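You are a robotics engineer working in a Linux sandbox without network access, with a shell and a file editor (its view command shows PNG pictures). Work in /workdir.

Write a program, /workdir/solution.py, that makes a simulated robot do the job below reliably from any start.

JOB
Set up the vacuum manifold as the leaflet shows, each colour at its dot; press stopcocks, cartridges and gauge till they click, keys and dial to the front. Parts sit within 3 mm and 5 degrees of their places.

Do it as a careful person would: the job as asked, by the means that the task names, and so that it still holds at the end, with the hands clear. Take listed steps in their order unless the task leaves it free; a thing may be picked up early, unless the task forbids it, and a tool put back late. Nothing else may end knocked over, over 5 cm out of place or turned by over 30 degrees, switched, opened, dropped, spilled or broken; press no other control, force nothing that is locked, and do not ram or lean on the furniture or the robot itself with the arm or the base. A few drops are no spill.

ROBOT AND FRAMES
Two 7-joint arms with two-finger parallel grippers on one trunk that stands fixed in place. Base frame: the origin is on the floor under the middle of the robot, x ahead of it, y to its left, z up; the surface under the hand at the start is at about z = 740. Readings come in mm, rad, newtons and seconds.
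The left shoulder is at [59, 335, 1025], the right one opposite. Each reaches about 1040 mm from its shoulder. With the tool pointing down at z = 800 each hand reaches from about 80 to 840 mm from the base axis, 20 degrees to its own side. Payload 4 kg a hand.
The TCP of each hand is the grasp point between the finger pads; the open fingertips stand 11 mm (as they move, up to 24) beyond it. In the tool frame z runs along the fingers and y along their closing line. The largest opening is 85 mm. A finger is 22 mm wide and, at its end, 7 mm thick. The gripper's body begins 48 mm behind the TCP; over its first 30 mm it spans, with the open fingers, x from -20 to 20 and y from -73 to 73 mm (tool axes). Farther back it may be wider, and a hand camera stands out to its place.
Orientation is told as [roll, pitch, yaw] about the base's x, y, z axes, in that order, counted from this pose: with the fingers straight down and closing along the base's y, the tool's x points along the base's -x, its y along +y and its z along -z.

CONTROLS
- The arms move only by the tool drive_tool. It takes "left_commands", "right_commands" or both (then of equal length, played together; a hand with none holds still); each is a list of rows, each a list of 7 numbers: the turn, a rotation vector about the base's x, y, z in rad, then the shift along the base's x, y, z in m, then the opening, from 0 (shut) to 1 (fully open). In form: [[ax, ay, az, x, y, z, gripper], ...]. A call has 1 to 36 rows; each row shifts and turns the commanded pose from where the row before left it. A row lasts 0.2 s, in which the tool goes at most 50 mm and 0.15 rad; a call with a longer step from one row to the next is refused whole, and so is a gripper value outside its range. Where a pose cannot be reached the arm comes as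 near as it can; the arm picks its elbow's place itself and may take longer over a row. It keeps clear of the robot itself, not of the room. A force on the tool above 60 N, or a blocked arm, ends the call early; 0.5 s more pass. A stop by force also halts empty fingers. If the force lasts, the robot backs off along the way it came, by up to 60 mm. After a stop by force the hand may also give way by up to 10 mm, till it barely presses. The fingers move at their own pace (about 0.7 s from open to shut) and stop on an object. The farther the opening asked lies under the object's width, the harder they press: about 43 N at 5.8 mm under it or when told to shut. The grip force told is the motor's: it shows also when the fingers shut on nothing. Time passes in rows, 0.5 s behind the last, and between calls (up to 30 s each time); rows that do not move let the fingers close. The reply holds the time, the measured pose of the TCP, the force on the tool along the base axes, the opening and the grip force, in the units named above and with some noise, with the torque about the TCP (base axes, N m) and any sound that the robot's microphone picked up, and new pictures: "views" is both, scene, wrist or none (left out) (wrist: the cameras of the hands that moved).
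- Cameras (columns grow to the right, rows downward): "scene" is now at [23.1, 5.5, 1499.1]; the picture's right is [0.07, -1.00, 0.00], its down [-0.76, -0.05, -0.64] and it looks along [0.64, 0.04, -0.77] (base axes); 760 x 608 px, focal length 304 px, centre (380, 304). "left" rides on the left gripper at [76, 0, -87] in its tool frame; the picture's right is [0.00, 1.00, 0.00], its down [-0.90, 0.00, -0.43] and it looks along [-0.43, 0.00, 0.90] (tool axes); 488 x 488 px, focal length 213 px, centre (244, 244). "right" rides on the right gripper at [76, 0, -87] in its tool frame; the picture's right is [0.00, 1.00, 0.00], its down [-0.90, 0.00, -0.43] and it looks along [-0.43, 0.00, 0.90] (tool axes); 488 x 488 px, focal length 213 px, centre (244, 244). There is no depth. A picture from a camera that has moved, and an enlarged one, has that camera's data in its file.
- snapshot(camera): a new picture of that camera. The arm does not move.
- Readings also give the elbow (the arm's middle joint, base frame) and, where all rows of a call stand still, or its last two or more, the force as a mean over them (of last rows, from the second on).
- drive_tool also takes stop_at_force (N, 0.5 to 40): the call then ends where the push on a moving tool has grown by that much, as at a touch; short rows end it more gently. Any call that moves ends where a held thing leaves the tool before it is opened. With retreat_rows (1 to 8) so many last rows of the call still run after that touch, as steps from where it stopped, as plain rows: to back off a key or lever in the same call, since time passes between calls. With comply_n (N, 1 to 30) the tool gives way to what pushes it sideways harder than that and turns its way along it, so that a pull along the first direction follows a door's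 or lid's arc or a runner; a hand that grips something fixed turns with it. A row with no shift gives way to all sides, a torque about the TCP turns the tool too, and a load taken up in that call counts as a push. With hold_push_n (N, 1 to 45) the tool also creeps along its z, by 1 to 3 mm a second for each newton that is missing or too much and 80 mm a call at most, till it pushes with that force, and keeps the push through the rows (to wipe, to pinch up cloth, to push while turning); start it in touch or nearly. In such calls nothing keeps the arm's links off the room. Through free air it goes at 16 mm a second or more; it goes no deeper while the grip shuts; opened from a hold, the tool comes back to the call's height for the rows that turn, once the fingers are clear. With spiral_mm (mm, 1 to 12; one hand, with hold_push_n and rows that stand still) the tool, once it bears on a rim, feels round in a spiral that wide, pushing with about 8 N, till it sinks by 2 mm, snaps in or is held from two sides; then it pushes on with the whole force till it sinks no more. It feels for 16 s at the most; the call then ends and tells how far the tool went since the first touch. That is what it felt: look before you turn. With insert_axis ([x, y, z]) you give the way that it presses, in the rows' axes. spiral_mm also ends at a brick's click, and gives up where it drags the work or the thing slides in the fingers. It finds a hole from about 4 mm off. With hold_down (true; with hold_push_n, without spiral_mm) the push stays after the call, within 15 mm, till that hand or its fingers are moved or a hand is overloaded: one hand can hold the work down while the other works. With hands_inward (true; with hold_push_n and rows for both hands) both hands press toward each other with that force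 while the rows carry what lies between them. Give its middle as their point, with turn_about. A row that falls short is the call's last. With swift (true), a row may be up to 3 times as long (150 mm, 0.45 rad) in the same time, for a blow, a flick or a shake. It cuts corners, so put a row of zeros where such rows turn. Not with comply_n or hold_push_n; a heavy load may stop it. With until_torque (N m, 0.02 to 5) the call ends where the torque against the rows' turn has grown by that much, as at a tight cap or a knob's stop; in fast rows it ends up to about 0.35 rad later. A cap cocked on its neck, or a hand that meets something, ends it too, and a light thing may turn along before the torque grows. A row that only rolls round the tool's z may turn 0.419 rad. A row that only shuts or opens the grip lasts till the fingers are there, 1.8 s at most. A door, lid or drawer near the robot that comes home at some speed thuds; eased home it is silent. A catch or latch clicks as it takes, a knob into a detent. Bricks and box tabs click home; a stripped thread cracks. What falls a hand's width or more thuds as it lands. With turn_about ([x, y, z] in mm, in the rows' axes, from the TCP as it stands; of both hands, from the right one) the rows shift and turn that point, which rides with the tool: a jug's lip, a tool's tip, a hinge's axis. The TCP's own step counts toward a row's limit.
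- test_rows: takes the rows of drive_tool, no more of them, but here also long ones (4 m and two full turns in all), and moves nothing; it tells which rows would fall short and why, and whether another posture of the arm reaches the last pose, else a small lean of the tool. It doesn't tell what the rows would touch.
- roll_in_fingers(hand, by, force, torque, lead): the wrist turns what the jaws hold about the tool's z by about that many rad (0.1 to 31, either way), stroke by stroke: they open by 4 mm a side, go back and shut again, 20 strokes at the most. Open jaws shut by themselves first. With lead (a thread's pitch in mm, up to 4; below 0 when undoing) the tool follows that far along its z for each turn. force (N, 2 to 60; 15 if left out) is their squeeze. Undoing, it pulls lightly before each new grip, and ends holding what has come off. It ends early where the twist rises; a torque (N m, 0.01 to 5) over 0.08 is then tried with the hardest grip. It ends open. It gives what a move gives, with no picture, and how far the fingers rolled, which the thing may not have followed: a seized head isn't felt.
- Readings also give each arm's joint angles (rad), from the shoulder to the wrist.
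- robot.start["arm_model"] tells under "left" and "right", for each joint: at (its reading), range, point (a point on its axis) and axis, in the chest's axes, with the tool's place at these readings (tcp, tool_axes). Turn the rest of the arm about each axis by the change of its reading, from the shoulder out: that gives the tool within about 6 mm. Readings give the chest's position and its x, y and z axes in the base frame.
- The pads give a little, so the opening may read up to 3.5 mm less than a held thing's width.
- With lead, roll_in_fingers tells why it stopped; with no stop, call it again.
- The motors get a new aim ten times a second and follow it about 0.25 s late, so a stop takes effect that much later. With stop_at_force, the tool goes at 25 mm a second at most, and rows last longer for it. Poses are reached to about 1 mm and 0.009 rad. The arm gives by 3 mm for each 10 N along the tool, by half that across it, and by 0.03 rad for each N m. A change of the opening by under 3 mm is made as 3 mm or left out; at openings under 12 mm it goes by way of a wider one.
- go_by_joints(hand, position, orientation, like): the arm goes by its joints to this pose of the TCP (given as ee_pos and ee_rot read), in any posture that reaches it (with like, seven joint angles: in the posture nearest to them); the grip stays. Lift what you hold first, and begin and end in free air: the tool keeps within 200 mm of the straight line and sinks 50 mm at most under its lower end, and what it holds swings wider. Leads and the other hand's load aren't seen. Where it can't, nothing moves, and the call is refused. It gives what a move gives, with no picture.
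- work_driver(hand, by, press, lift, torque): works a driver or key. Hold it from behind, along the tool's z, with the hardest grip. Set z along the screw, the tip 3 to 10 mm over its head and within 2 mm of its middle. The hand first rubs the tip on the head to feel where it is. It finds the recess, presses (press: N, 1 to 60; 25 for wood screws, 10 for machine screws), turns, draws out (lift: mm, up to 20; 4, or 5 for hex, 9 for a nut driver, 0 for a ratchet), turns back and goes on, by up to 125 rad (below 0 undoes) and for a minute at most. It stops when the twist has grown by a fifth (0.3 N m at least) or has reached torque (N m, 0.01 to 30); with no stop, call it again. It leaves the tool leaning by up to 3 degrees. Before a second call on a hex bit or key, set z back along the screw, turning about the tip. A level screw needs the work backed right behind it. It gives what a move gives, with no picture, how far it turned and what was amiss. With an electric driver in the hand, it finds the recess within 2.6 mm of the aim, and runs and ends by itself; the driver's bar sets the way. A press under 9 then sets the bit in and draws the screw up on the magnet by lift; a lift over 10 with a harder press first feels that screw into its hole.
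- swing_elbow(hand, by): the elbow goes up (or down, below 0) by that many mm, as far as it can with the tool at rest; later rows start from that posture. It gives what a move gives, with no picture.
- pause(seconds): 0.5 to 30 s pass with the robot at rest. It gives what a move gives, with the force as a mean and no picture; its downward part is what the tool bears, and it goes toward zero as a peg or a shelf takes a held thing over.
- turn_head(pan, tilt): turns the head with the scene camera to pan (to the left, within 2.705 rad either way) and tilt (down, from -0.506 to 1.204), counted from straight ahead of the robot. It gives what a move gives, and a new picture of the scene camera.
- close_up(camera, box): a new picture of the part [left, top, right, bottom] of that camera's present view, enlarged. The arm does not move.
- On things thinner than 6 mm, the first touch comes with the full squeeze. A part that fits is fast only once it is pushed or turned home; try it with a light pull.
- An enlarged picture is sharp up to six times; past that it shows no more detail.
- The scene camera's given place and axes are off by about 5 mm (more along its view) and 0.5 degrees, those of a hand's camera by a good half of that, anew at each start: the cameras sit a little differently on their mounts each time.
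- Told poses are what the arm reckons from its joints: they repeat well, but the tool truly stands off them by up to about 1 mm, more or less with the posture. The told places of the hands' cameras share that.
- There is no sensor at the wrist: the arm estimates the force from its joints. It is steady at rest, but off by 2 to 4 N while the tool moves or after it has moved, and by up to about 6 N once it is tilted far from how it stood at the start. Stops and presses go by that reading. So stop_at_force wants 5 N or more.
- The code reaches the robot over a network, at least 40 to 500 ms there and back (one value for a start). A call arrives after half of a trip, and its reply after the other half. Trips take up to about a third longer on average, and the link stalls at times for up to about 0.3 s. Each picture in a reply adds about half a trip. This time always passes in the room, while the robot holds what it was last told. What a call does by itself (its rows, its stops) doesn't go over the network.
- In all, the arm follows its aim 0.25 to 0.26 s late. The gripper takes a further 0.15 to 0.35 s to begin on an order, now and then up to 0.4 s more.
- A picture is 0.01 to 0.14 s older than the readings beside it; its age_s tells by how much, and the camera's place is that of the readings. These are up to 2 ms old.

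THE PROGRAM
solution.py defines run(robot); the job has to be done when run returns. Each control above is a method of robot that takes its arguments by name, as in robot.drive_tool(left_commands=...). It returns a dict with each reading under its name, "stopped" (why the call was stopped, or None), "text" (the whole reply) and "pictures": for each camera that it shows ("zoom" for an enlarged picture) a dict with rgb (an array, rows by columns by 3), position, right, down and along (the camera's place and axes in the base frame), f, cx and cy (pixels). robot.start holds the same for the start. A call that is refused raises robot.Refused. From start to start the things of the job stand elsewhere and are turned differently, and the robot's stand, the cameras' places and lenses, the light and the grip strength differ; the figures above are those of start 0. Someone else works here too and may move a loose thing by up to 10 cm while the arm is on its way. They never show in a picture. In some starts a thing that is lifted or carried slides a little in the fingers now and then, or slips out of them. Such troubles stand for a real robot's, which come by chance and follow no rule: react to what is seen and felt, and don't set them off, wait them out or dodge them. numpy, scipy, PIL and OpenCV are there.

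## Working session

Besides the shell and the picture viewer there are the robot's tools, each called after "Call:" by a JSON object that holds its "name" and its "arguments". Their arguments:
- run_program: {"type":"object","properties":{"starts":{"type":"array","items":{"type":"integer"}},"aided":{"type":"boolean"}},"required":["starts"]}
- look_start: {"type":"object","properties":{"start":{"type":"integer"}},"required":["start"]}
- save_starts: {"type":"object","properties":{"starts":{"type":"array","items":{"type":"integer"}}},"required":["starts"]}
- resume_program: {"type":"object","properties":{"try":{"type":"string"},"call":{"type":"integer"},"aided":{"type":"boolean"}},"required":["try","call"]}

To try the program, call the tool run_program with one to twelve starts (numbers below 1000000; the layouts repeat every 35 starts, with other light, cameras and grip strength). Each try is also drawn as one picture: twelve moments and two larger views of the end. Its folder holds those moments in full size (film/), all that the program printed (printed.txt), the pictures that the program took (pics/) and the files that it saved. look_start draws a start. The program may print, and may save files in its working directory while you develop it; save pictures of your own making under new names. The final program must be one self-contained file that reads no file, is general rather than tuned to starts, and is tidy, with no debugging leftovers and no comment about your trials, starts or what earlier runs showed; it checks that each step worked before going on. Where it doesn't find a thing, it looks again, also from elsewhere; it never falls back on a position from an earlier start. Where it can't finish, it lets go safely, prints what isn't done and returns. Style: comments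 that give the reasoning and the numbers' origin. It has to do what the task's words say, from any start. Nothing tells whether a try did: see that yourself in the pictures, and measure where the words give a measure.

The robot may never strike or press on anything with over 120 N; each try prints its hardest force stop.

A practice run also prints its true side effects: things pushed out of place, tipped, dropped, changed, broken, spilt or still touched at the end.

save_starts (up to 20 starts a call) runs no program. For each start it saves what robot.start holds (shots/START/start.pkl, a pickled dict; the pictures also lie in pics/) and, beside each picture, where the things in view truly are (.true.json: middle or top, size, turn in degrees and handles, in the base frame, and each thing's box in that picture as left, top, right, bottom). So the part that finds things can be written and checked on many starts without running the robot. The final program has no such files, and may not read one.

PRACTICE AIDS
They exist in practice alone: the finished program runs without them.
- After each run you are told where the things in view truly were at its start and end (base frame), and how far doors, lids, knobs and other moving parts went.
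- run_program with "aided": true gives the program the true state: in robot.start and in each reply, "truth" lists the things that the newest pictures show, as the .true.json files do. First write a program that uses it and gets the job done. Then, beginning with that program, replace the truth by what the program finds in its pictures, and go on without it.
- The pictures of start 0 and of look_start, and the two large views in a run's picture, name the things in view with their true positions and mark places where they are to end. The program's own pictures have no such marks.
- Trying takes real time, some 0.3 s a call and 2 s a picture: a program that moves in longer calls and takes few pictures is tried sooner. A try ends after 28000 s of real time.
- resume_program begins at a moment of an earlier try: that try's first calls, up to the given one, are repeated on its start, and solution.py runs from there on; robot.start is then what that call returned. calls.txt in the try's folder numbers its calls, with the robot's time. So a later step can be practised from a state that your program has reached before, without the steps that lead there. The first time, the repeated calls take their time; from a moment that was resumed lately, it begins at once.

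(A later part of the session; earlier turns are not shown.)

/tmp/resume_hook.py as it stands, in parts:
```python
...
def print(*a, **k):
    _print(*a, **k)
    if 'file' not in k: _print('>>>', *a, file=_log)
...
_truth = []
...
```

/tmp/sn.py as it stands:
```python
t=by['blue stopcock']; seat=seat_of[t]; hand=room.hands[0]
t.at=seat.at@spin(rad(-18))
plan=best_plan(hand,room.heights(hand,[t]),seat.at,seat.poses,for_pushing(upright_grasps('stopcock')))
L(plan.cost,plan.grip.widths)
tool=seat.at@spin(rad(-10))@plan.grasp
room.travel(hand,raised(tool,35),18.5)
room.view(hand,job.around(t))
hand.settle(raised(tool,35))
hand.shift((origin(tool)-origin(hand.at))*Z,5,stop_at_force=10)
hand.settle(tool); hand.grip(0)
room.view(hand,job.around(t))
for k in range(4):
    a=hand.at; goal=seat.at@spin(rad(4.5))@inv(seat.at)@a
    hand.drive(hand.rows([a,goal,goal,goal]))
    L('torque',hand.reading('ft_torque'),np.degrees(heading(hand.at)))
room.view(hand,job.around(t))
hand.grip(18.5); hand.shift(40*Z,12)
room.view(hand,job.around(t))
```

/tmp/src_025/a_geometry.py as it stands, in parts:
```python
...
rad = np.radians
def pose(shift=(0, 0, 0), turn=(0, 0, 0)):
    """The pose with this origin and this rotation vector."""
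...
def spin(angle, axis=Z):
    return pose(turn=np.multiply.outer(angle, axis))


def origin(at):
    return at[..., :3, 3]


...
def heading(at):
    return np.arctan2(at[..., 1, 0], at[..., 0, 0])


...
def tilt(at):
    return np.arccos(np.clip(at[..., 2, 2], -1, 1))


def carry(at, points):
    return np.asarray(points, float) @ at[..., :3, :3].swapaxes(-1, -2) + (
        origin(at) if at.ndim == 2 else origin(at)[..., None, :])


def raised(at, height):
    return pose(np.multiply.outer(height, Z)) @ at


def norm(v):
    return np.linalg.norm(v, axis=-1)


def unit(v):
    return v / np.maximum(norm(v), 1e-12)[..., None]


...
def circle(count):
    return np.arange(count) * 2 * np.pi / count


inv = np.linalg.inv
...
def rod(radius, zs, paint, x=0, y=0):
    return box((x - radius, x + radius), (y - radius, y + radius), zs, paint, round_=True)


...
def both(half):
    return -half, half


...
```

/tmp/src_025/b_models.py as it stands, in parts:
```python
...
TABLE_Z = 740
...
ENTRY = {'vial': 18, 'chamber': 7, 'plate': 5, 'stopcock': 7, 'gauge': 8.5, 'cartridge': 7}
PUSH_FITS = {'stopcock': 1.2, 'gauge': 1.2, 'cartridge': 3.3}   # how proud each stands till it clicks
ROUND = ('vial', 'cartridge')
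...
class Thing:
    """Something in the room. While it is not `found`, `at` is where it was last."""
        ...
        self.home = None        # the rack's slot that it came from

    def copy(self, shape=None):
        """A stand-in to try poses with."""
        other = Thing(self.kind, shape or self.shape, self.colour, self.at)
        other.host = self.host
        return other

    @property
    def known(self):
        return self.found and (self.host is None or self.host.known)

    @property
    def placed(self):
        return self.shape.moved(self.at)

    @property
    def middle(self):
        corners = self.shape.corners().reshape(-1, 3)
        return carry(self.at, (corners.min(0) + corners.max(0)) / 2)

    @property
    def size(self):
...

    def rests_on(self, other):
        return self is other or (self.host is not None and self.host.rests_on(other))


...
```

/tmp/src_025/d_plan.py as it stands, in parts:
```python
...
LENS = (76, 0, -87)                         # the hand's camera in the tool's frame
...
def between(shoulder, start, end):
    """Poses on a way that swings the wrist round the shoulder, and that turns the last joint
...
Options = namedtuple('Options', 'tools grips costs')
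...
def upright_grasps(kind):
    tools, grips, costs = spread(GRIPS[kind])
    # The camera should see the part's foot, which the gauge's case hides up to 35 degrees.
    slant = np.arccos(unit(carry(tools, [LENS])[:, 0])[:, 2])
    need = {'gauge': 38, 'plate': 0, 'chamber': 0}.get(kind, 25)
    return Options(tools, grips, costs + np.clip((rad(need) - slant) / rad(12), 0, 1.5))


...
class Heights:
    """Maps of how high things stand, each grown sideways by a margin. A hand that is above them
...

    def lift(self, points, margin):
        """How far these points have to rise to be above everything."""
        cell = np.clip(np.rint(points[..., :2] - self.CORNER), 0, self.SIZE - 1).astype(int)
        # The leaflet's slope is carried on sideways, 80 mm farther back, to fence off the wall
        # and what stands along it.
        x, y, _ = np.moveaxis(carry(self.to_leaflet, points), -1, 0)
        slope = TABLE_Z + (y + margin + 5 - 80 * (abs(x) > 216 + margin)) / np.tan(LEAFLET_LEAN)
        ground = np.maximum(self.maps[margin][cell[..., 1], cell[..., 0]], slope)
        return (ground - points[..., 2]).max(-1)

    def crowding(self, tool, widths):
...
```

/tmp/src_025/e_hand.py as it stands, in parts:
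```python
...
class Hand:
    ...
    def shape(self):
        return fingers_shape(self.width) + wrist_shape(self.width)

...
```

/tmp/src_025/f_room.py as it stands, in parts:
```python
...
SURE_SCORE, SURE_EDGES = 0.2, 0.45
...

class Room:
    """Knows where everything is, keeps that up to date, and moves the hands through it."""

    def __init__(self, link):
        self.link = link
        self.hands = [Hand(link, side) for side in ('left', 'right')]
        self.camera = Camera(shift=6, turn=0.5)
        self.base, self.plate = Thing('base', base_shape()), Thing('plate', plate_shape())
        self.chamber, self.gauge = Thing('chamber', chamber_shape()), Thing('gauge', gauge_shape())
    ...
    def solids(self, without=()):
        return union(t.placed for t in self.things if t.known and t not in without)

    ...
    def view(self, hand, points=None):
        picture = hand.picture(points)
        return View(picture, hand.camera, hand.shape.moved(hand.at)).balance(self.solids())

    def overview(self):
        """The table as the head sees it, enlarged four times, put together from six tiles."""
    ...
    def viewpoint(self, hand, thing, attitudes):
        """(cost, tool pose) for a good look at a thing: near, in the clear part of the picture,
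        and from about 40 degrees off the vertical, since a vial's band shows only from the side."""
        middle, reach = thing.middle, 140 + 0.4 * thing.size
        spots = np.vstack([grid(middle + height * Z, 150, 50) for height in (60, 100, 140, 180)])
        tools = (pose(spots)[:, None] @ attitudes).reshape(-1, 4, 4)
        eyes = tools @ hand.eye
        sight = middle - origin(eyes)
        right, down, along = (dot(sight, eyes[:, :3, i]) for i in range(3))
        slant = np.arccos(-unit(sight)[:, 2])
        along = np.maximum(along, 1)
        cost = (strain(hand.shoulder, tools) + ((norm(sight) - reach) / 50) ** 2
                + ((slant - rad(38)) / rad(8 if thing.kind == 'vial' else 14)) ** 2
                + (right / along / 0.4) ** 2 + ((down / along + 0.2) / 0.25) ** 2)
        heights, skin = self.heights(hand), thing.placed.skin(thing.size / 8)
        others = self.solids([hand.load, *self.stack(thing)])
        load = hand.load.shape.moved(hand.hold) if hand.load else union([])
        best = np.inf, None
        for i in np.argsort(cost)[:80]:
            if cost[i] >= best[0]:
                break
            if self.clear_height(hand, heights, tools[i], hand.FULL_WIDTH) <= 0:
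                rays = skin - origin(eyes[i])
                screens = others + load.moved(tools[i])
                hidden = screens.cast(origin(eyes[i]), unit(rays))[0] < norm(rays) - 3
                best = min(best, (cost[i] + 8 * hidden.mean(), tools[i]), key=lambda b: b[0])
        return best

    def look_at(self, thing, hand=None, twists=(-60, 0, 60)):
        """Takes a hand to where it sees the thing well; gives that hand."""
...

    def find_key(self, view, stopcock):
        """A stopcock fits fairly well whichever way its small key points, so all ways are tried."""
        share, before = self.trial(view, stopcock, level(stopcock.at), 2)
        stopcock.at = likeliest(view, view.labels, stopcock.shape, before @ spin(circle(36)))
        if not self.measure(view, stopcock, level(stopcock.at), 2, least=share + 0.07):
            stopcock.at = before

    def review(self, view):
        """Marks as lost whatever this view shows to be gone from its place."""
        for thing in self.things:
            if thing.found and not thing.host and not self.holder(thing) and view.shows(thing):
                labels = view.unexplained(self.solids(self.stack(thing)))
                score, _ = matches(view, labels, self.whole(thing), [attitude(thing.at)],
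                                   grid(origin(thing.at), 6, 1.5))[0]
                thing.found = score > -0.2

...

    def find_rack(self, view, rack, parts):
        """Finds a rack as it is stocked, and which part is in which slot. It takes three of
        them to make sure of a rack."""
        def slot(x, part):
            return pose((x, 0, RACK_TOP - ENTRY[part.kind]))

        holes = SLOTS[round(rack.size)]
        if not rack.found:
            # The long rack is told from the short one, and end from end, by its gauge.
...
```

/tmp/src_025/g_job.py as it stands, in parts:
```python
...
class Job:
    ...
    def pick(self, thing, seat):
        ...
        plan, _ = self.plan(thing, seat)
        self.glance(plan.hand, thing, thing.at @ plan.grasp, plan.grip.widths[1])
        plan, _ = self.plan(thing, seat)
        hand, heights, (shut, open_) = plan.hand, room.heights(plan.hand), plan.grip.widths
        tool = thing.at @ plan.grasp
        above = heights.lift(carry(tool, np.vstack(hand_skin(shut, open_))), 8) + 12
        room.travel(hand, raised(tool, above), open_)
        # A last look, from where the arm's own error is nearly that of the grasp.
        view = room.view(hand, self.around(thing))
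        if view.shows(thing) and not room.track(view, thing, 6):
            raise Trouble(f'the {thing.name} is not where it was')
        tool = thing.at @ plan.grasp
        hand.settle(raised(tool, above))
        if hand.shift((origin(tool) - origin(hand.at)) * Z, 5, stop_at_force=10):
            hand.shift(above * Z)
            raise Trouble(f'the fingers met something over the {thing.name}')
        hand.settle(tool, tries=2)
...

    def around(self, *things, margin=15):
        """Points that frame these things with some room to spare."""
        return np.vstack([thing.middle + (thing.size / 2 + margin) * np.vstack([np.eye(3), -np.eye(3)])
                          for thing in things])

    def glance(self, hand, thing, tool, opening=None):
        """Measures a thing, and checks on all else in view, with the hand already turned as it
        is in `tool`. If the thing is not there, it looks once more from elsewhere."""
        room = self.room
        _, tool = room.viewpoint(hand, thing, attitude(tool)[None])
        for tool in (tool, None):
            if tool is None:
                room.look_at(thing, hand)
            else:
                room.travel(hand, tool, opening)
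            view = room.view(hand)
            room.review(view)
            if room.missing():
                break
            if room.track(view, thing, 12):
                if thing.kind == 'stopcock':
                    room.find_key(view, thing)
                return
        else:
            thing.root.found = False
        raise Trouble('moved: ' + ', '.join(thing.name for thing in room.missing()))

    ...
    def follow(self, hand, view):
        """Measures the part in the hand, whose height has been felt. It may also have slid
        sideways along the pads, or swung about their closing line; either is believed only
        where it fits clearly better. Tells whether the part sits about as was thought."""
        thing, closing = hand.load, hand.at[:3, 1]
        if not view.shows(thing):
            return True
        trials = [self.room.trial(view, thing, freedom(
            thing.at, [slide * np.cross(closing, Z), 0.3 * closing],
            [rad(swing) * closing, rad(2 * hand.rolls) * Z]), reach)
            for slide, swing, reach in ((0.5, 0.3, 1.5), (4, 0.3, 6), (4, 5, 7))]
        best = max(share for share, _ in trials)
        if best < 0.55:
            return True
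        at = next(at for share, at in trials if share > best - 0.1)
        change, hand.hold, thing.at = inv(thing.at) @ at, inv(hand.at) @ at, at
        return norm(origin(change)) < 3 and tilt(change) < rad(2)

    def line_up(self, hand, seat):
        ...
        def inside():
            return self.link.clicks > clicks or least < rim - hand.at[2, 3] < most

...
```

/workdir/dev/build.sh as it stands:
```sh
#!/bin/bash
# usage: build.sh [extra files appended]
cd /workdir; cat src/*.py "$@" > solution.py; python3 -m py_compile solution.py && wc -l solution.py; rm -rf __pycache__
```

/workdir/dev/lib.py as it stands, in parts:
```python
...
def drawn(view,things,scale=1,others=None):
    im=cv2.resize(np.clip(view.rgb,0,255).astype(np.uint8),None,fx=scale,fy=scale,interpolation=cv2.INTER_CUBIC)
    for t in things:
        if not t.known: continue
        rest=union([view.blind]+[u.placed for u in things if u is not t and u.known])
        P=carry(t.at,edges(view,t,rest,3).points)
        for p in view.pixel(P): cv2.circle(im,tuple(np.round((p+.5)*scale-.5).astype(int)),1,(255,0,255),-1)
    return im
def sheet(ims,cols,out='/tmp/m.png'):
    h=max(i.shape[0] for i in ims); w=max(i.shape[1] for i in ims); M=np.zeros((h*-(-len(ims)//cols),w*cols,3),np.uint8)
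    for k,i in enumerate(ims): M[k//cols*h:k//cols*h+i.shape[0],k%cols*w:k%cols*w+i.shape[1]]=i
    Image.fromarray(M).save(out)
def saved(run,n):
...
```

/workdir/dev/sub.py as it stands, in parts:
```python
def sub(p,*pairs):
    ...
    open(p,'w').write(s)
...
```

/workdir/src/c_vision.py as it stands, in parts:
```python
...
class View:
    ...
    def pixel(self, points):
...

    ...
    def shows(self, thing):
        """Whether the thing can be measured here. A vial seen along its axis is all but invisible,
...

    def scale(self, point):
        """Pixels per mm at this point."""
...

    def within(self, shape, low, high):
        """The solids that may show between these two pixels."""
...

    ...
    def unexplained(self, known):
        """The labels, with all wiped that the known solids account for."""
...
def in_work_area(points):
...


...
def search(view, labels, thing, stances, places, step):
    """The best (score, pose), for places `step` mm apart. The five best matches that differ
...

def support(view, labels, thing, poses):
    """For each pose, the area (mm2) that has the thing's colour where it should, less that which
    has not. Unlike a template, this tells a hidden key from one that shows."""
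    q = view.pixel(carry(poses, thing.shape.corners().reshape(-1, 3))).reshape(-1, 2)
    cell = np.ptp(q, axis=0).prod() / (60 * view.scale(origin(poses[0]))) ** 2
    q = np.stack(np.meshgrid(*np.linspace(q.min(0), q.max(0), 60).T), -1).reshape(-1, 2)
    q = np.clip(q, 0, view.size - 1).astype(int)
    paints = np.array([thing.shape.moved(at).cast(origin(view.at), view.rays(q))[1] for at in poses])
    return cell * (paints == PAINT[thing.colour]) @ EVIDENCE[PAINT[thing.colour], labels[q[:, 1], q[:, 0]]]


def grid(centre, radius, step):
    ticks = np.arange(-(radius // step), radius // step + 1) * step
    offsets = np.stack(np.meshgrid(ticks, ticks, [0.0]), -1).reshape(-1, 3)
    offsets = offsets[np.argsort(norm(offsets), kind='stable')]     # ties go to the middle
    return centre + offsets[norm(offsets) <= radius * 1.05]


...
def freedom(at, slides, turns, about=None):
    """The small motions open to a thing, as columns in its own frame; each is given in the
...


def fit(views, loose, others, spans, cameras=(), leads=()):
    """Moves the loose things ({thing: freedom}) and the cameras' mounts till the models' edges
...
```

```bash
cd /workdir; cat > /tmp/e.py <<'EOF'
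exec(open('/workdir/dev/sub.py').read())
between('c_vision.py','def support(','def grid(','')
between('f_room.py','    def find_key(','    def review(','''    def find_key(self, view, stopcock, within):
        """Turns a stopcock, by up to this angle, to where its key shows. The body fits whichever
        way the small key points, so the key is fitted alone, from starts 8 degrees apart."""
        others = view.within(self.solids([stopcock]) + stopcock.placed[:-2], 0, view.size)
        span = int(np.clip(1.3 * view.scale(stopcock.middle), 3, 30))
        best = SURE_EDGES, 0
        for start in np.arange(-within, within + 0.01, rad(8)):
            key = Thing('key', stopcock.shape[-2:], at=stopcock.at @ spin(start))
            share = fit([view], {key: freedom(key.at, 0.4 * np.eye(3), [rad(4) * key.at[:3, 2]])},
                        others, (span, 3))[key]
            turn = heading(inv(stopcock.at) @ key.at)
            best = max(best, (share - 0.15 * min(abs(turn) / rad(6), 1), turn))    # ties stay put
        stopcock.at = stopcock.at @ spin(best[1])

''')
sub('f_room.py','''                + (right / along / 0.4) ** 2 + ((down / along + 0.2) / 0.25) ** 2)
''','''                + (right / along / 0.4) ** 2 + ((down / along + 0.2) / 0.25) ** 2)
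        if thing.kind == 'stopcock':        # the key's direction shows best from the front or back
            cost += 10 * (unit(sight) @ thing.at[:3, 0]) ** 2
''')
sub('d_plan.py','''    slant = np.arccos(unit(carry(tools, [LENS])[:, 0])[:, 2])
    need = {'gauge': 38, 'plate': 0, 'chamber': 0}.get(kind, 25)
    return Options(tools, grips, costs + np.clip((rad(need) - slant) / rad(12), 0, 1.5))
''','''    _, behind, above = unit(carry(tools, [LENS])[:, 0]).T
    need = {'gauge': 38, 'plate': 0, 'chamber': 0}.get(kind, 25)
    costs += np.clip((rad(need) - np.arccos(above)) / rad(12), 0, 1.5)
    if kind == 'stopcock':      # from behind, the collar hides the key from about 35 degrees on
        costs += np.clip((np.arcsin(behind) - rad(33)) / rad(3), 0, 4)
    return Options(tools, grips, costs)
''')
sub('g_job.py','room.find_key(view, thing)','room.find_key(view, thing, np.pi)',
'''        best = max(share for share, _ in trials)
        if best < 0.55:
            return True
        at = next(at for share, at in trials if share > best - 0.1)
        change, hand.hold, thing.at = inv(thing.at) @ at, inv(hand.at) @ at, at
        return norm(origin(change)) < 3 and tilt(change) < rad(2)
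''','''        before, best = thing.at, max(share for share, _ in trials)
        if best > 0.55:
            thing.at = next(at for share, at in trials if share > best - 0.1)
        if thing.kind == 'stopcock':
            # Once it has clicked it can't be turned. The pads let the key roll by 25 degrees.
            self.room.find_key(view, thing, rad(32))
        change, hand.hold = inv(before) @ thing.at, inv(hand.at) @ thing.at
        return norm(origin(change)) < 3 and tilt(change) < rad(2) and abs(heading(change)) < rad(4)
''','''        sideways along the pads, or swung about their closing line; either is believed only
''','''        sideways along the pads, swung about their closing line or rolled; each is believed only
''')
EOF
python3 /tmp/e.py; time python3 dev/tplan.py 0 3 8 9 2>&1 | tail -40; grep -n "left the tool\|slipped" runs/02[2-5]*/log.txt | cut -c1-260
```

```text
0 [8s grykb] vR2/38 vR1/15 vL4/23 vL1/30 vL1/8 chL0/0 pL2/15 [6s rgykb] sL1/8 sL0/8 sL5/30 sR1/0 sR5/0!> sL3/8 gR0/8 [17s rygbk] cR1/30 cR6/53 cR2/30 cR1/30 cR12/0! 35s
3 [8s rgykb] vL1/23 vR2/45 vL3/30 vL0/0 vL1/30 chL0/0 pL0/0 [6s rgykb] sL0/0 sL0/0 sL3/0 sL0/0 sR5/0!> sL3/0 gL1/23 [15s kbgyr] cL7/53* cL3/30 cL3/30 cL2/30 cL3/45 31s
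8 [9s yrgkb] vL0/8 vL2/23 vL0/0 vR1/23 vL1/15 chL0/8 pL1/0 [7s rgykb] sL0/0 sL0/0 sL3/0 sL0/0 sR6/0!> sL3/0 gR1/15 [17s kbgyr] cL7/45* cR2/30 cL2/30 cL1/30 cL2/30 35s
9 [8s rygkb] vL2/38 vR2/38 vL0/0 vL1/15 vL1/15 chL0/0 pL7/45* [7s rgykb] sL2/8 sL0/8 sR8/38 sR1/8 sR5/0!> sL3/8 gR1/15 [15s kbgyr] cR12/23! cL3/30 cL3/30 cL3/45 cL5/53 32s
runs/022_start0/log.txt:659:304 t522 r drive 24 [ 14.4 285.3 106.1] at [618.7, -90.1, 838.2] F [-1.9, -1.6, 1.6] w 0.0 31.0 q [0.494, 0.826, 0.274, 1.323, -0.389, 0.939, 0.89] stopped in row 10 (right hand): the held thing left the tool; the commanded pose is 
runs/022_start0/log.txt:660:>>> the yellow stopcock slipped out of the fingers
runs/022_start2/log.txt:689:310 t557 r drive 36 [-48.9 262.6 117.2] at [642.4, -138.1, 915.3] F [0.0, 0.9, -1.3] w 0.0 38.5 q [0.382, 0.82, 0.358, 1.084, -0.469, 1.297, -0.84] heard: thud stopped in row 11 (right hand): the held thing left the tool; the comman
runs/022_start2/log.txt:690:>>> the yellow stopcock slipped out of the fingers
runs/023_start8/log.txt:648:272 t556 l drive 33 [130.8 237.8  99.6] at [446.1, -23.1, 896.5] F [-0.4, -1.0, -2.6] w 0.0 28.7 q [0.726, 0.641, -0.014, 1.45, 0.003, 1.054, -0.653] stopped in row 10 (left hand): the held thing left the tool; the commanded pose is
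runs/023_start8/log.txt:649:>>> the red stopcock slipped out of the fingers
runs/023_start9/log.txt:1300:627 t1256 l drive 32 [  99.6 -460.  -119.3] at [440.0, 486.5, 973.9] F [-0.5, -0.6, -0.5] w 0.0 28.7 q [-0.305, 0.351, 0.117, 1.672, -0.038, 1.176, 0.038] heard: thud stopped in row 8 (left hand): the held thing left the tool; the 
runs/023_start9/log.txt:1301:>>> the red cartridge slipped out of the fingers
real	2m13.782s
user	2m1.696s
sys	0m9.821s
```

```bash
cd /workdir; cat > dev/sn_look.py <<'EOF'
t=by[NAME]; t.found=False; t.host=None
for h in room.hands: h.opening=40
room.overview()
things = _truth[0].get('things', _truth[0]) if isinstance(_truth[0], dict) else _truth[0]
u=[u for u in things if u['name'].split()[0]==t.colour and u['name'].split()[-1]==t.kind]
print(len(things),u)
if u:
    mark=Thing('mark',rod(25,(0,14),'any'),at=pose(np.array(u[0]['centre'])-7*Z))
    for tw in (-70,70):
        hand=room.look_at(mark,twists=[tw]); room.view(hand); room.view(hand,job.around(mark))
EOF
(echo "NAME='yellow stopcock'"; cat dev/sn_look.py) > /tmp/sn.py; python3 dev/mkresume.py 022_start0 304 /tmp/sn.py
```

```text
1903 solution.py
```

Call:
{"name": "resume_program", "arguments": {"try": "022_start0", "call": 304, "aided": true}}

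```text
start 0: the program ran to its end; ended at 543 s after 16 calls; force stops 0; side effects: none; picture: runs/027_start0/film.png
truly, at the start (base frame, mm): manifold base middle [551.0, 89.0, 759.0], turned -172.0 degrees; red catch vial middle [768.0, -178.0, 766.0], turned -8.0 degrees; yellow catch vial middle [843.0, 216.0, 766.0], turned -2.0 degrees; green catch vial middle [815.0, -82.0, 766.0], turned -72.0 degrees; blue catch vial middle [746.0, 172.0, 766.0], turned -84.0 degrees; black catch vial middle [768.0, 107.0, 766.0], turned 121.0 degrees; glass chamber middle [534.0, 310.0, 775.0], turned -118.0 degrees; manifold top plate middle [776.0, 379.0, 754.0], turned 77.0 degrees; red luer stopcock middle [602.0, -95.0, 765.0], turned -95.0 degrees; red silica cartridge middle [697.0, -345.0, 780.0], turned -94.0 degrees; yellow luer stopcock middle [595.0, -179.0, 765.0], turned -95.0 degrees; yellow silica cartridge middle [702.0, -261.0, 780.0], turned -94.0 degrees; green luer stopcock middle [606.0, -54.0, 765.0], turned -95.0 degrees; green silica cartridge middle [705.0, -219.0, 780.0], turned -94.0 degrees; blue luer stopcock middle [592.0, -221.0, 765.0], turned -95.0 degrees; blue silica cartridge middle [707.0, -177.0, 780.0], turned -94.0 degrees
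truly, at the end (base frame, mm): manifold base middle [551.0, 89.0, 759.0], turned -172.0 degrees; glass chamber middle [561.0, 90.0, 789.0], turned -172.0 degrees; manifold top plate middle [561.0, 89.0, 833.0], turned -172.0 degrees; red luer stopcock middle [647.0, 107.0, 854.0], turned -171.0 degrees; red silica cartridge middle [697.0, -345.0, 780.0], turned -94.0 degrees; yellow luer stopcock middle [586.0, -142.0, 761.0], turned -44.0 degrees; yellow silica cartridge middle [702.0, -261.0, 780.0], turned -94.0 degrees; green luer stopcock middle [580.0, 97.0, 854.0], turned -171.0 degrees; green silica cartridge middle [705.0, -219.0, 780.0], turned -94.0 degrees; blue luer stopcock middle [593.0, -221.0, 765.0], turned -95.0 degrees; blue silica cartridge middle [707.0, -177.0, 780.0], turned -94.0 degrees; black luer stopcock middle [513.0, 87.0, 854.0], turned -173.0 degrees; black silica cartridge middle [700.0, -303.0, 780.0], turned -94.0 degrees; vacuum gauge middle [594.0, -265.0, 780.0], turned -95.0 degrees; stopcock block middle [603.0, -154.0, 748.0], turned -95.0 degrees; cartridge block middle [702.0, -261.0, 748.0], turned -94.0 degrees
16 [{'name': 'yellow luer stopcock', 'centre': [586.0, -142.0, 761.0], 'size': [14.0, 24.0, 32.0], 'yaw': -44.0, 'tilt': 90, 'foot_top_z': [751.0, 771.0]}]
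```

```bash
cd /workdir; cat runs/027*/printed.txt; ls runs/027*/ov; (echo "NAME='yellow stopcock'"; cat dev/sn_look.py) > /tmp/sn.py; python3 dev/mkresume.py 022_start2 310 /tmp/sn.py
```

```text
16 [{'name': 'yellow luer stopcock', 'centre': [586.0, -142.0, 761.0], 'size': [14.0, 24.0, 32.0], 'yaw': -44.0, 'tilt': 90, 'foot_top_z': [751.0, 771.0]}]
311.jpg
311.pkl
313.jpg
313.pkl
314.jpg
314.pkl
316.jpg
316.pkl
317.jpg
317.pkl
1903 solution.py
```

Call:
{"name": "resume_program", "arguments": {"try": "022_start2", "call": 310, "aided": true}}

```text
start 2: the program ran to its end; ended at 581 s after 16 calls; force stops 0; side effects: none; picture: runs/028_start2/film.png
truly, at the start (base frame, mm): manifold base middle [505.0, 147.0, 759.0], turned 170.0 degrees; red catch vial middle [826.0, -83.0, 766.0], turned 5.0 degrees; yellow catch vial middle [688.0, 62.0, 766.0], turned -55.0 degrees; green catch vial middle [729.0, 72.0, 766.0], turned -12.0 degrees; blue catch vial middle [767.0, 120.0, 766.0], turned -83.0 degrees; black catch vial middle [815.0, 35.0, 766.0], turned 51.0 degrees; glass chamber middle [450.0, 312.0, 775.0], turned 175.0 degrees; manifold top plate middle [743.0, 364.0, 754.0], turned -72.0 degrees; red luer stopcock middle [633.0, -97.0, 765.0], turned -83.0 degrees; red silica cartridge middle [768.0, -294.0, 780.0], turned -82.0 degrees; yellow luer stopcock middle [644.0, -181.0, 765.0], turned -83.0 degrees; yellow silica cartridge middle [756.0, -211.0, 780.0], turned -82.0 degrees; green luer stopcock middle [628.0, -56.0, 765.0], turned -83.0 degrees; green silica cartridge middle [750.0, -170.0, 780.0], turned -82.0 degrees; blue luer stopcock middle [649.0, -222.0, 765.0], turned -83.0 degrees; blue silica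 cartridge middle [744.0, -128.0, 780.0], turned -82.0 degrees
truly, at the end (base frame, mm): manifold base middle [505.0, 147.0, 759.0], turned 170.0 degrees; glass chamber middle [515.0, 146.0, 789.0], turned 170.0 degrees; manifold top plate middle [514.0, 146.0, 833.0], turned 170.0 degrees; red silica cartridge middle [768.0, -294.0, 780.0], turned -82.0 degrees; yellow luer stopcock middle [613.0, -195.0, 750.0], turned -31.0 degrees; yellow silica cartridge middle [756.0, -211.0, 780.0], turned -82.0 degrees; green luer stopcock middle [535.0, 148.0, 854.0], turned 170.0 degrees; green silica cartridge middle [750.0, -170.0, 780.0], turned -82.0 degrees; blue luer stopcock middle [649.0, -222.0, 765.0], turned -83.0 degrees; black luer stopcock middle [468.0, 159.0, 854.0], turned 170.0 degrees; black silica cartridge middle [762.0, -253.0, 780.0], turned -82.0 degrees; vacuum gauge middle [659.0, -265.0, 780.0], turned -83.0 degrees; stopcock block middle [645.0, -154.0, 748.0], turned -83.0 degrees; cartridge block middle [756.0, -211.0, 748.0], turned -82.0 degrees; vacuum manifold leaflet middle [989.0, 19.0, 873.0], turned -89.0 degrees
16 [{'name': 'yellow luer stopcock', 'centre': [613.0, -195.0, 750.0], 'size': [14.0, 24.0, 32.0], 'yaw': -31.0, 'tilt': 90, 'foot_top_z': [737.0, 763.0]}]
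```

```bash
cd /workdir; cat runs/028*/printed.txt; ls runs/028*/ov; (echo "NAME='red cartridge'"; cat dev/sn_look.py) > /tmp/sn.py; python3 dev/mkresume.py 023_start9 627 /tmp/sn.py
```

```text
16 [{'name': 'yellow luer stopcock', 'centre': [613.0, -195.0, 750.0], 'size': [14.0, 24.0, 32.0], 'yaw': -31.0, 'tilt': 90, 'foot_top_z': [737.0, 763.0]}]
317.jpg
317.pkl
319.jpg
319.pkl
320.jpg
320.pkl
322.jpg
322.pkl
323.jpg
323.pkl
1903 solution.py
```

Call:
{"name": "resume_program", "arguments": {"try": "023_start9", "call": 627, "aided": true}}

```text
start 9: the program ran to its end; ended at 1276 s after 17 calls; force stops 0; side effects: none; picture: runs/029_start9/film.png
truly, at the start (base frame, mm): manifold base middle [646.0, 90.0, 759.0], turned -96.0 degrees; red catch vial middle [779.0, 24.0, 766.0], turned -148.0 degrees; yellow catch vial middle [784.0, -63.0, 766.0], turned -72.0 degrees; green catch vial middle [491.0, 120.0, 766.0], turned -46.0 degrees; blue catch vial middle [774.0, 186.0, 766.0], turned -152.0 degrees; black catch vial middle [758.0, 95.0, 766.0], turned 158.0 degrees; glass chamber middle [571.0, 412.0, 775.0], turned -66.0 degrees; manifold top plate middle [849.0, 309.0, 754.0], turned -86.0 degrees; red luer stopcock middle [565.0, -165.0, 765.0], turned -77.0 degrees; red silica cartridge middle [680.0, -345.0, 780.0], turned -90.0 degrees; yellow luer stopcock middle [584.0, -247.0, 765.0], turned -77.0 degrees; yellow silica cartridge middle [681.0, -261.0, 780.0], turned -90.0 degrees; green luer stopcock middle [556.0, -124.0, 765.0], turned -77.0 degrees; green silica cartridge middle [681.0, -219.0, 780.0], turned -90.0 degrees; blue luer stopcock middle [593.0, -288.0, 765.0], turned -77.0 degrees; blue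 silica cartridge middle [681.0, -177.0, 780.0], turned -90.0 degrees
truly, at the end (base frame, mm): manifold base middle [646.0, 90.0, 759.0], turned -96.0 degrees; red catch vial middle [657.0, 187.0, 787.0], turned 116.0 degrees; yellow catch vial middle [653.0, 153.0, 787.0], turned 31.0 degrees; green catch vial middle [650.0, 119.0, 787.0], turned -97.0 degrees; blue catch vial middle [646.0, 86.0, 787.0], turned 177.0 degrees; black catch vial middle [642.0, 52.0, 787.0], turned 152.0 degrees; glass chamber middle [647.0, 99.0, 789.0], turned -96.0 degrees; manifold top plate middle [606.0, 338.0, 754.0], turned -37.0 degrees; red luer stopcock middle [533.0, 388.0, 775.0], turned -37.0 degrees; red silica cartridge middle [390.0, 523.0, 749.0], turned -16.0 degrees; yellow luer stopcock middle [561.0, 367.0, 775.0], turned -36.0 degrees; yellow silica cartridge middle [564.0, 371.0, 815.0], turned -43.0 degrees; green luer stopcock middle [587.0, 346.0, 775.0], turned -38.0 degrees; green silica cartridge middle [785.0, 89.0, 749.0], turned -8.0 degrees; blue luer stopcock middle [615.0, 326.0, 775.0], turned -37.0 degrees; blue silica cartridge middle [728.0, -60.0, 749.0], turned -150.0 degrees
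16 [{'name': 'red silica cartridge', 'centre': [390.0, 523.0, 749.0], 'size': [21.0, 20.0, 62.0], 'yaw': -16.0, 'tilt': 87, 'foot_top_z': [735.0, 763.0]}]
```

```bash
cd /workdir; cat runs/029*/printed.txt; ls runs/029*/ov; (echo "NAME='red stopcock'"; cat dev/sn_look.py) > /tmp/sn.py; python3 dev/mkresume.py 023_start8 272 /tmp/sn.py
```

```text
16 [{'name': 'red silica cartridge', 'centre': [390.0, 523.0, 749.0], 'size': [21.0, 20.0, 62.0], 'yaw': -16.0, 'tilt': 87, 'foot_top_z': [735.0, 763.0]}]
634.jpg
634.pkl
636.jpg
636.pkl
637.jpg
637.pkl
640.jpg
640.pkl
641.jpg
641.pkl
1903 solution.py
```

Call:
{"name": "resume_program", "arguments": {"try": "023_start8", "call": 272, "aided": true}}

```text
start 8: the program ran to its end; ended at 579 s after 16 calls; force stops 0; side effects: none; picture: runs/030_start8/film.png
truly, at the start (base frame, mm): manifold base middle [454.0, 194.0, 759.0], turned 169.0 degrees; red catch vial middle [730.0, 114.0, 766.0], turned 107.0 degrees; yellow catch vial middle [702.0, 152.0, 766.0], turned 110.0 degrees; green catch vial middle [692.0, 290.0, 766.0], turned 169.0 degrees; blue catch vial middle [677.0, 18.0, 766.0], turned -108.0 degrees; black catch vial middle [713.0, -34.0, 766.0], turned -150.0 degrees; glass chamber middle [441.0, 464.0, 775.0], turned -53.0 degrees; manifold top plate middle [687.0, 598.0, 754.0], turned 123.0 degrees; red luer stopcock middle [411.0, -62.0, 765.0], turned -80.0 degrees; red silica cartridge middle [571.0, -139.0, 780.0], turned -75.0 degrees; yellow luer stopcock middle [426.0, -145.0, 765.0], turned -80.0 degrees; yellow silica cartridge middle [549.0, -58.0, 780.0], turned -75.0 degrees; green luer stopcock middle [403.0, -21.0, 765.0], turned -80.0 degrees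; green silica cartridge middle [538.0, -17.0, 780.0], turned -75.0 degrees; blue luer stopcock middle [434.0, -186.0, 765.0], turned -80.0 degrees; blue silica cartridge middle [528.0, 24.0, 780.0], turned -75.0 degrees
truly, at the end (base frame, mm): manifold base middle [454.0, 197.0, 759.0], turned 169.0 degrees; glass chamber middle [464.0, 195.0, 789.0], turned -11.0 degrees; manifold top plate middle [464.0, 195.0, 833.0], turned 169.0 degrees; red luer stopcock middle [470.0, 95.0, 745.0], turned -111.0 degrees; red silica cartridge middle [571.0, -139.0, 780.0], turned -75.0 degrees; yellow luer stopcock middle [425.0, -142.0, 765.0], turned -79.0 degrees; yellow silica cartridge middle [549.0, -58.0, 780.0], turned -75.0 degrees; green luer stopcock middle [402.0, -18.0, 765.0], turned -79.0 degrees; green silica cartridge middle [538.0, -17.0, 780.0], turned -75.0 degrees; blue luer stopcock middle [433.0, -183.0, 765.0], turned -79.0 degrees; blue silica cartridge middle [528.0, 24.0, 780.0], turned -75.0 degrees; black luer stopcock middle [418.0, -101.0, 765.0], turned -79.0 degrees; black silica cartridge middle [560.0, -98.0, 780.0], turned -75.0 degrees; vacuum gauge middle [446.0, -226.0, 780.0], turned -79.0 degrees; cartridge block middle [549.0, -58.0, 748.0], turned -75.0 degrees; stopcock block middle [426.0, -116.0, 748.0], turned -79.0 degrees
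16 [{'name': 'red luer stopcock', 'centre': [470.0, 95.0, 745.0], 'size': [14.0, 24.0, 32.0], 'yaw': -111.0, 'tilt': 90, 'foot_top_z': [735.0, 755.0]}]
```

```bash
cd /workdir; cat runs/030*/printed.txt; ls runs/030*/ov
```

```text
16 [{'name': 'red luer stopcock', 'centre': [470.0, 95.0, 745.0], 'size': [14.0, 24.0, 32.0], 'yaw': -111.0, 'tilt': 90, 'foot_top_z': [735.0, 755.0]}]
279.jpg
279.pkl
281.jpg
281.pkl
282.jpg
282.pkl
284.jpg
284.pkl
285.jpg
285.pkl
```

```bash
cd /workdir; cat > /tmp/t.py <<'EOF'
import sys; sys.path.insert(0,'/workdir/dev')
from lib import *
ims=[]
for run,ns in [('027',(313,314,317)),('028',(319,320,323)),('029',(636,637,641)),('030',(281,282,285))]:
    for n in ns:
        view,room=saved(run,n); ims.append(cv2.resize(np.clip(view.rgb,0,255).astype(np.uint8),(330,330),interpolation=cv2.INTER_AREA))
sheet(ims,6)
EOF
python3 /tmp/t.py
```

```text
(no output)
```

View /tmp/m.png

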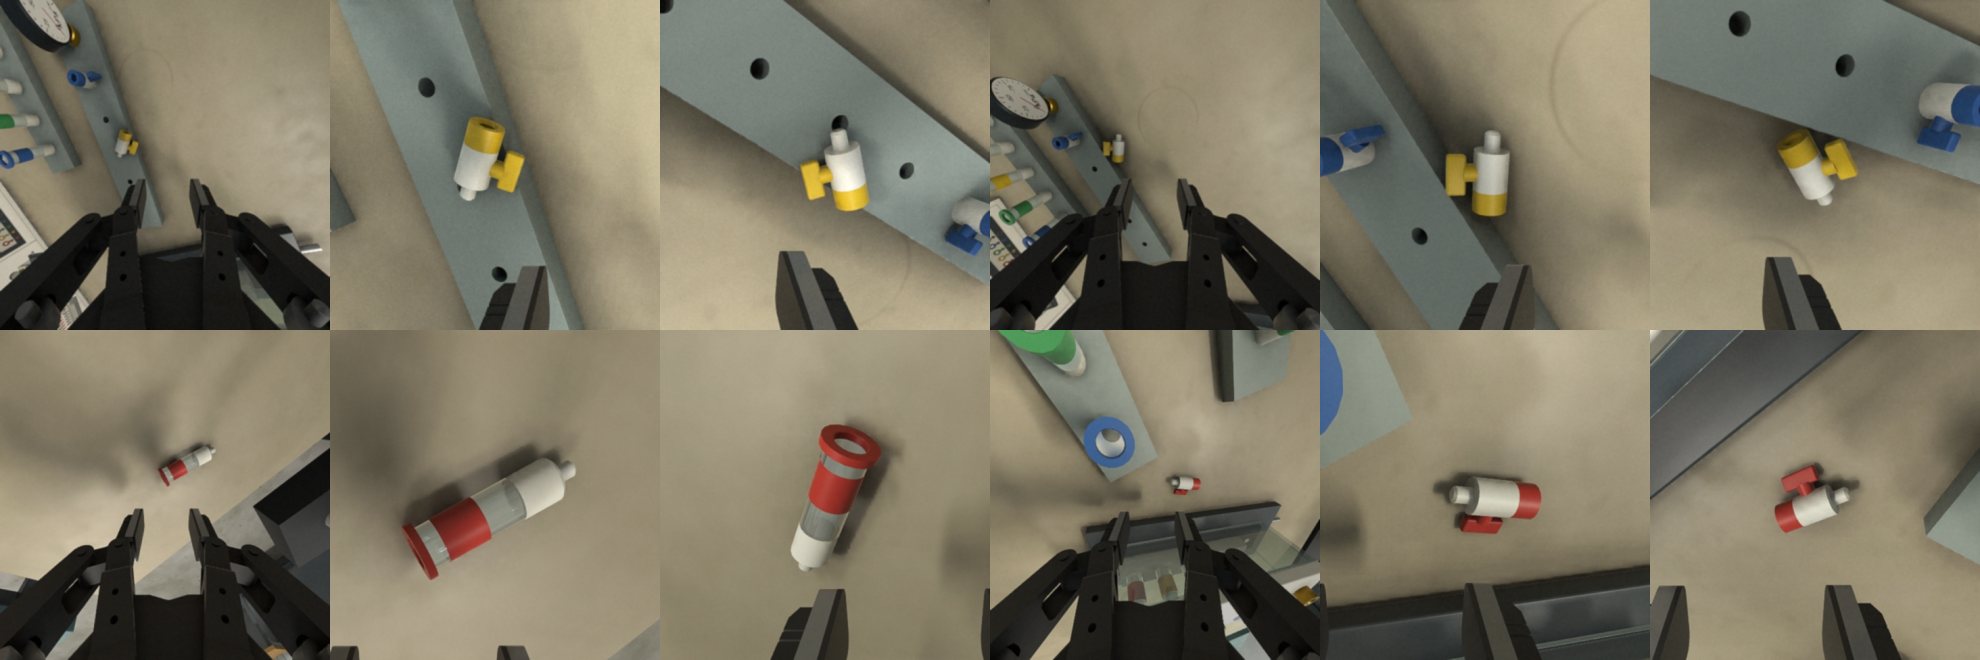

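```bash
cd /workdir; cat > /tmp/e.py <<'EOF'
exec(open('/workdir/dev/sub.py').read())
sub('b_models.py','''    @property
    def placed(self):''','''    @property
    def seen(self):
        """Whether it has been found before."""
        return self.at[2, 3] > 0

    @property
    def placed(self):''',
'''    def rests_on(self, other):''','''    def stances(self, tilt_, headings):
        """Ways to come to rest at this tilt: with the middle over the origin and the lowest point
        level with it, unless that is a tip, which stands only in a hole."""
        rolls = circle(1 if self.kind in ROUND or tilt_ % np.pi == 0 else 4)
        poses = (spin(circle(headings))[:, None] @ spin(tilt_, Y) @ spin(rolls)).reshape(-1, 4, 4)
        corners = carry(poses, self.shape.corners().reshape(-1, 3))
        sunk = ENTRY[self.kind] * (self.kind in PUSH_FITS and tilt_ == 0)
        return pose(-np.c_[(corners.min(1) + corners.max(1))[:, :2] / 2,
                           corners[..., 2].min(1) + sunk]) @ poses

    def rests_on(self, other):''')
sub('d_plan.py','''    def lift(self, points, margin):
        """How far these points have to rise to be above everything."""
        cell = np.clip(np.rint(points[..., :2] - self.CORNER), 0, self.SIZE - 1).astype(int)
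''','''    def ground(self, points, margin=2):
        cell = np.clip(np.rint(points[..., :2] - self.CORNER), 0, self.SIZE - 1).astype(int)
        return self.maps[margin][cell[..., 1], cell[..., 0]]

    def lift(self, points, margin):
        """How far these points have to rise to be above everything."""
''','''        ground = np.maximum(self.maps[margin][cell[..., 1], cell[..., 0]], slope)
        return (ground - points[..., 2]).max(-1)
''','''        return (np.maximum(self.ground(points, margin), slope) - points[..., 2]).max(-1)
''')
sub('f_room.py','''    def find_rack(self,''','''    def resting_places(self, centre, radius, step):
        """Spots on the table and on what stands on it, short of the leaflet."""
        heights, places = Heights(self.solids(), self.leaflet), grid(centre, radius, step)
        places[:, 2] = heights.ground(places)
        return places[(heights.lift(places[:, None], 2) < 1) & (places[:, 2] < TABLE_Z + 110)
                      & in_work_area(places)]

    def find_fallen(self, view, thing):
        """Looks for a part that may lie or stand any way round, and on anything."""
        places = self.resting_places(thing.middle, 500, 5)
        places = places[view.inside(view.pixel(places))]
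        if not len(places):
            return
        thing.host = None
        stances = np.vstack([thing.stances(rad(90), 12), thing.stances(0, 4), thing.stances(np.pi, 4)])
        score, at = search(view, view.unexplained(self.solids()), thing, stances, places, 5)
        if score > SURE_SCORE:
            spot = carry(at, thing.height / 2 * Z)
            mark = Thing('mark', rod(thing.size / 2, both(7), 'any'), at=pose(spot))
            self.inspect(thing, spot, [self.view(self.look_at(mark, twists=[twist]), around(mark, margin=30))
                                       for twist in (-70, 70)])

    def inspect(self, thing, spot, views):
        """Measures how a part lies near this spot, in all six directions, by two close views."""
        others, places, best = self.solids(), self.resting_places(spot, 30, 3), (0, None)
        for view, tilt_ in itertools.product(views, rad([0, 60, 90, 120, 180])):
            score, at = search(view, view.unexplained(others), thing, thing.stances(tilt_, 18), places, 3)
            if score < SURE_SCORE:
                continue
            copy = Thing(thing.kind, thing.shape, thing.colour, at)
            for spans in ((28, 20, 14, 10, 6), (10, 6, 4, 3)):
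                if thing.kind == 'stopcock' and spans[0] < 20:
                    self.find_key(view, copy, np.pi)
                loose = freedom(copy.at, 5 * np.eye(3), rad(12) * np.eye(3), about=copy.middle)
                share = fit(views, {copy: loose}, others, spans)[copy]
            best = max(best, (share + score / 4 if share > SURE_EDGES else 0, copy), key=lambda b: b[0])
        if best[1] is None:
            return
        thing.at, thing.found = best[1].at, True
        if tilt(thing.at) < rad(8):
            thing.at = pose(carry(thing.at, 10 * Z) - 10 * Z) @ spin(heading(thing.at))
        # What it rests on tells its height better than the cameras do.
        gap = (Heights(others, self.leaflet).ground(thing.middle) - thing.placed.corners()[..., 2].min()
               - ENTRY[thing.kind] * (thing.kind in PUSH_FITS and tilt(thing.at) < rad(8)))
        thing.at = raised(thing.at, gap * (abs(gap) < 2.5))

    def find_rack(self,''',
'''class Room:''','''def around(*things, margin=15):
    """Points that frame these things with some room to spare."""
    return np.vstack([thing.middle + (thing.size / 2 + margin) * np.vstack([np.eye(3), -np.eye(3)])
                      for thing in things])


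class Room:''')
between('g_job.py','    def around(self','    def glance(','')
s=open('/workdir/src/g_job.py').read().replace('self.around(','around('); open('/workdir/src/g_job.py','w').write(s)
EOF
python3 /tmp/e.py; sed -i 's/job\.around/around/' dev/sn_look.py; cat > dev/tfall.py <<'EOF'
import sys; sys.path.insert(0,'/workdir/dev')
from lib import *
import time
CASES=[('027',311,314,317,'yellow stopcock',(586,-142,761)),('028',317,320,323,'yellow stopcock',(613,-195,750)),('029',634,637,641,'red cartridge',(390,523,749)),('030',279,282,285,'red stopcock',(470,95,745))]
def found(run,o,a,b,name,true):
    ov,room=saved(run,o); t=room.by[name]; t.found=False; t.host=None; t.at=pose(np.array(true)+(60,-50,80))
    views=[saved(run,n)[0] for n in (a,b)]
    it=iter(views); room.look_at=lambda *a,**k: None; room.view=lambda *a: next(it)
    t0=time.time(); room.find_fallen(ov,t)
    print(run,name,t.found,(t.middle-true).round(1),'tilt',np.degrees(tilt(t.at)).round(1),f'{time.time()-t0:.0f}s')
    return room,t,views
if __name__=='__main__':
    _s,_f=search,fit
    import lib
    def s2(view,labels,thing,st,pl,step):
        r=_s(view,labels,thing,st,pl,step); print('  search',len(st),len(pl),round(r[0],2),origin(r[1]).round(),np.degrees(tilt(r[1])).round()); return r
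    def f2(views,loose,others,spans,*a):
        r=_f(views,loose,others,spans,*a)
        if len(views)>1 and spans[0]<20:
            for t in r: print('     fit',round(r[t],2),t.middle.round(1),np.degrees(tilt(t.at)).round())
        return r
    if len(sys.argv)>1: lib.search,lib.fit=s2,f2
    ims=[]
    for c in CASES:
        room,t,views=found(*c); ims+=[drawn(v,[t]) for v in views]
    sheet(ims,4)
EOF
python3 dev/tfall.py v
```

```text
  search 56 18943 0.62 [ 593. -134.  772.] 90.0
  search 18 349 0.39 [ 576. -155.  748.] 0.0
     fit 0.33 [ 583.  -148.7  758.4] 26.0
  search 72 349 0.64 [ 596. -140.  758.] 60.0
     fit 0.26 [ 583.7 -147.2  766. ] 72.0
  search 72 349 0.7 [ 602. -138.  762.] 90.0
     fit 0.6 [ 586.8 -144.   760.2] 92.0
  search 72 349 0.64 [ 593. -134.  782.] 120.0
     fit 0.31 [ 585.2 -141.4  769.9] 119.0
  search 18 349 0.54 [ 587. -144.  787.] 180.0
     fit 0.31 [ 582.1 -143.8  766.8] 164.0
  search 18 349 0.45 [ 586. -158.  748.] 0.0
     fit 0.19 [ 581.4 -152.   759.8] 20.0
  search 72 349 0.66 [ 601. -142.  758.] 60.0
     fit 0.25 [ 584.9 -141.7  765.9] 55.0
  search 72 349 0.71 [ 601. -136.  762.] 90.0
     fit 0.6 [ 585.9 -142.9  760.1] 93.0
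  search 72 349 0.74 [ 601. -152.  777.] 120.0
     fit 0.28 [ 585.9 -149.6  763.9] 108.0
  search 18 349 0.54 [ 587. -140.  787.] 180.0
     fit 0.27 [ 585.3 -138.   768.9] 174.0
027 yellow stopcock True [-0.1 -0.9  0.5] tilt 92.9 6s
  search 56 17407 0.74 [ 600. -200.  747.] 90.0
  search 18 349 0.49 [ 617. -196.  733.] 0.0
     fit 0.3 [ 619.8 -189.4  745.2] 21.0
  search 72 349 0.6 [ 610. -204.  742.] 60.0
     fit 0.67 [ 614.1 -193.9  750.5] 90.0
  search 72 349 0.66 [ 603. -206.  747.] 90.0
     fit 0.66 [ 614.5 -194.1  750.4] 91.0
  search 72 349 0.55 [ 600. -204.  762.] 120.0
     fit 0.66 [ 614.5 -194.1  750.4] 91.0
  search 18 349 0.36 [ 608. -193.  772.] 180.0
     fit 0.39 [ 609.9 -188.   752.8] 159.0
  search 18 349 0.32 [ 620. -193.  733.] 0.0
     fit 0.26 [ 617.2 -188.8  746.1] 16.0
  search 72 349 0.61 [ 602. -198.  742.] 60.0
     fit 0.52 [ 613.9 -194.2  751.4] 84.0
  search 72 349 0.74 [ 603. -199.  757.] 90.0
     fit 0.37 [ 614.3 -187.9  758.4] 85.0
  search 72 349 0.7 [ 597. -197.  762.] 120.0
     fit 0.69 [ 614.3 -194.   750.1] 91.0
  search 18 349 0.58 [ 612. -190.  772.] 180.0
     fit 0.39 [ 612.9 -187.7  752.6] 152.0
028 yellow stopcock True [1.3 1.  0.2] tilt 90.9 6s
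  search 20 16801 0.52 [394. 492. 750.] 90.0
  search 18 349 -0.04 [406. 537. 733.] 0.0
  search 18 349 0.3 [379. 499. 743.] 60.0
     fit 0.2 [393.8 522.4 760.2] 63.0
  search 18 349 0.72 [384. 493. 750.] 90.0
     fit 0.4 [390.5 524.5 751.8] 85.0
  search 18 349 0.51 [402. 497. 780.] 120.0
     fit 0.2 [396.6 522.4 765.8] 122.0
  search 18 349 0.11 [393. 546. 802.] 180.0
  search 18 349 0.0 [404. 548. 733.] 0.0
  search 18 349 0.45 [381. 509. 743.] 60.0
     fit 0.35 [392.6 525.4 755.6] 76.0
  search 18 349 0.5 [387. 492. 750.] 90.0
     fit 0.4 [390.5 524.5 751.8] 85.0
  search 18 349 0.41 [391. 502. 780.] 120.0
     fit 0.29 [391.6 523.6 755.1] 102.0
  search 18 349 0.4 [393. 533. 802.] 180.0
     fit 0.14 [397.6 533.7 779.8] 172.0
029 red cartridge False [ 60. -50. 111.] tilt 0.0 2s
  search 56 22074 0.8 [477.  81. 757.] 90.0
  search 18 349 0.41 [464.  93. 733.] 0.0
     fit 0.2 [469.1  94.2 747.9] 12.0
  search 72 349 0.65 [483.  81. 742.] 60.0
     fit 0.51 [472.2  91.8 748.5] 90.0
  search 72 349 0.84 [484.  84. 747.] 90.0
     fit 0.43 [465.5  92.7 737.4] 90.0
  search 72 349 0.72 [480.  76. 762.] 120.0
     fit 0.41 [469.8  92.2 750.1] 134.0
  search 18 349 0.26 [451.  98. 772.] 180.0
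     fit 0.1 [457.7  91.3 763.3] 168.0
  search 18 349 0.38 [455.  94. 733.] 0.0
     fit 0.21 [461.9  97.3 748.9] 19.0
  search 72 349 0.81 [477.  87. 742.] 60.0
     fit 0.43 [466.7  98.2 740.9] 92.0
  search 72 349 0.83 [483.  89. 747.] 90.0
     fit 0.56 [467.2  98.3 740.1] 85.0
  search 72 349 0.75 [471.  83. 767.] 120.0
     fit 0.26 [471.4  94.  750.6] 108.0
  search 18 349 0.56 [472.  94. 772.] 180.0
     fit 0.32 [470.4 100.1 748.2] 165.0
030 red stopcock True [-2.8  3.3 -4.9] tilt 84.9 6s
```

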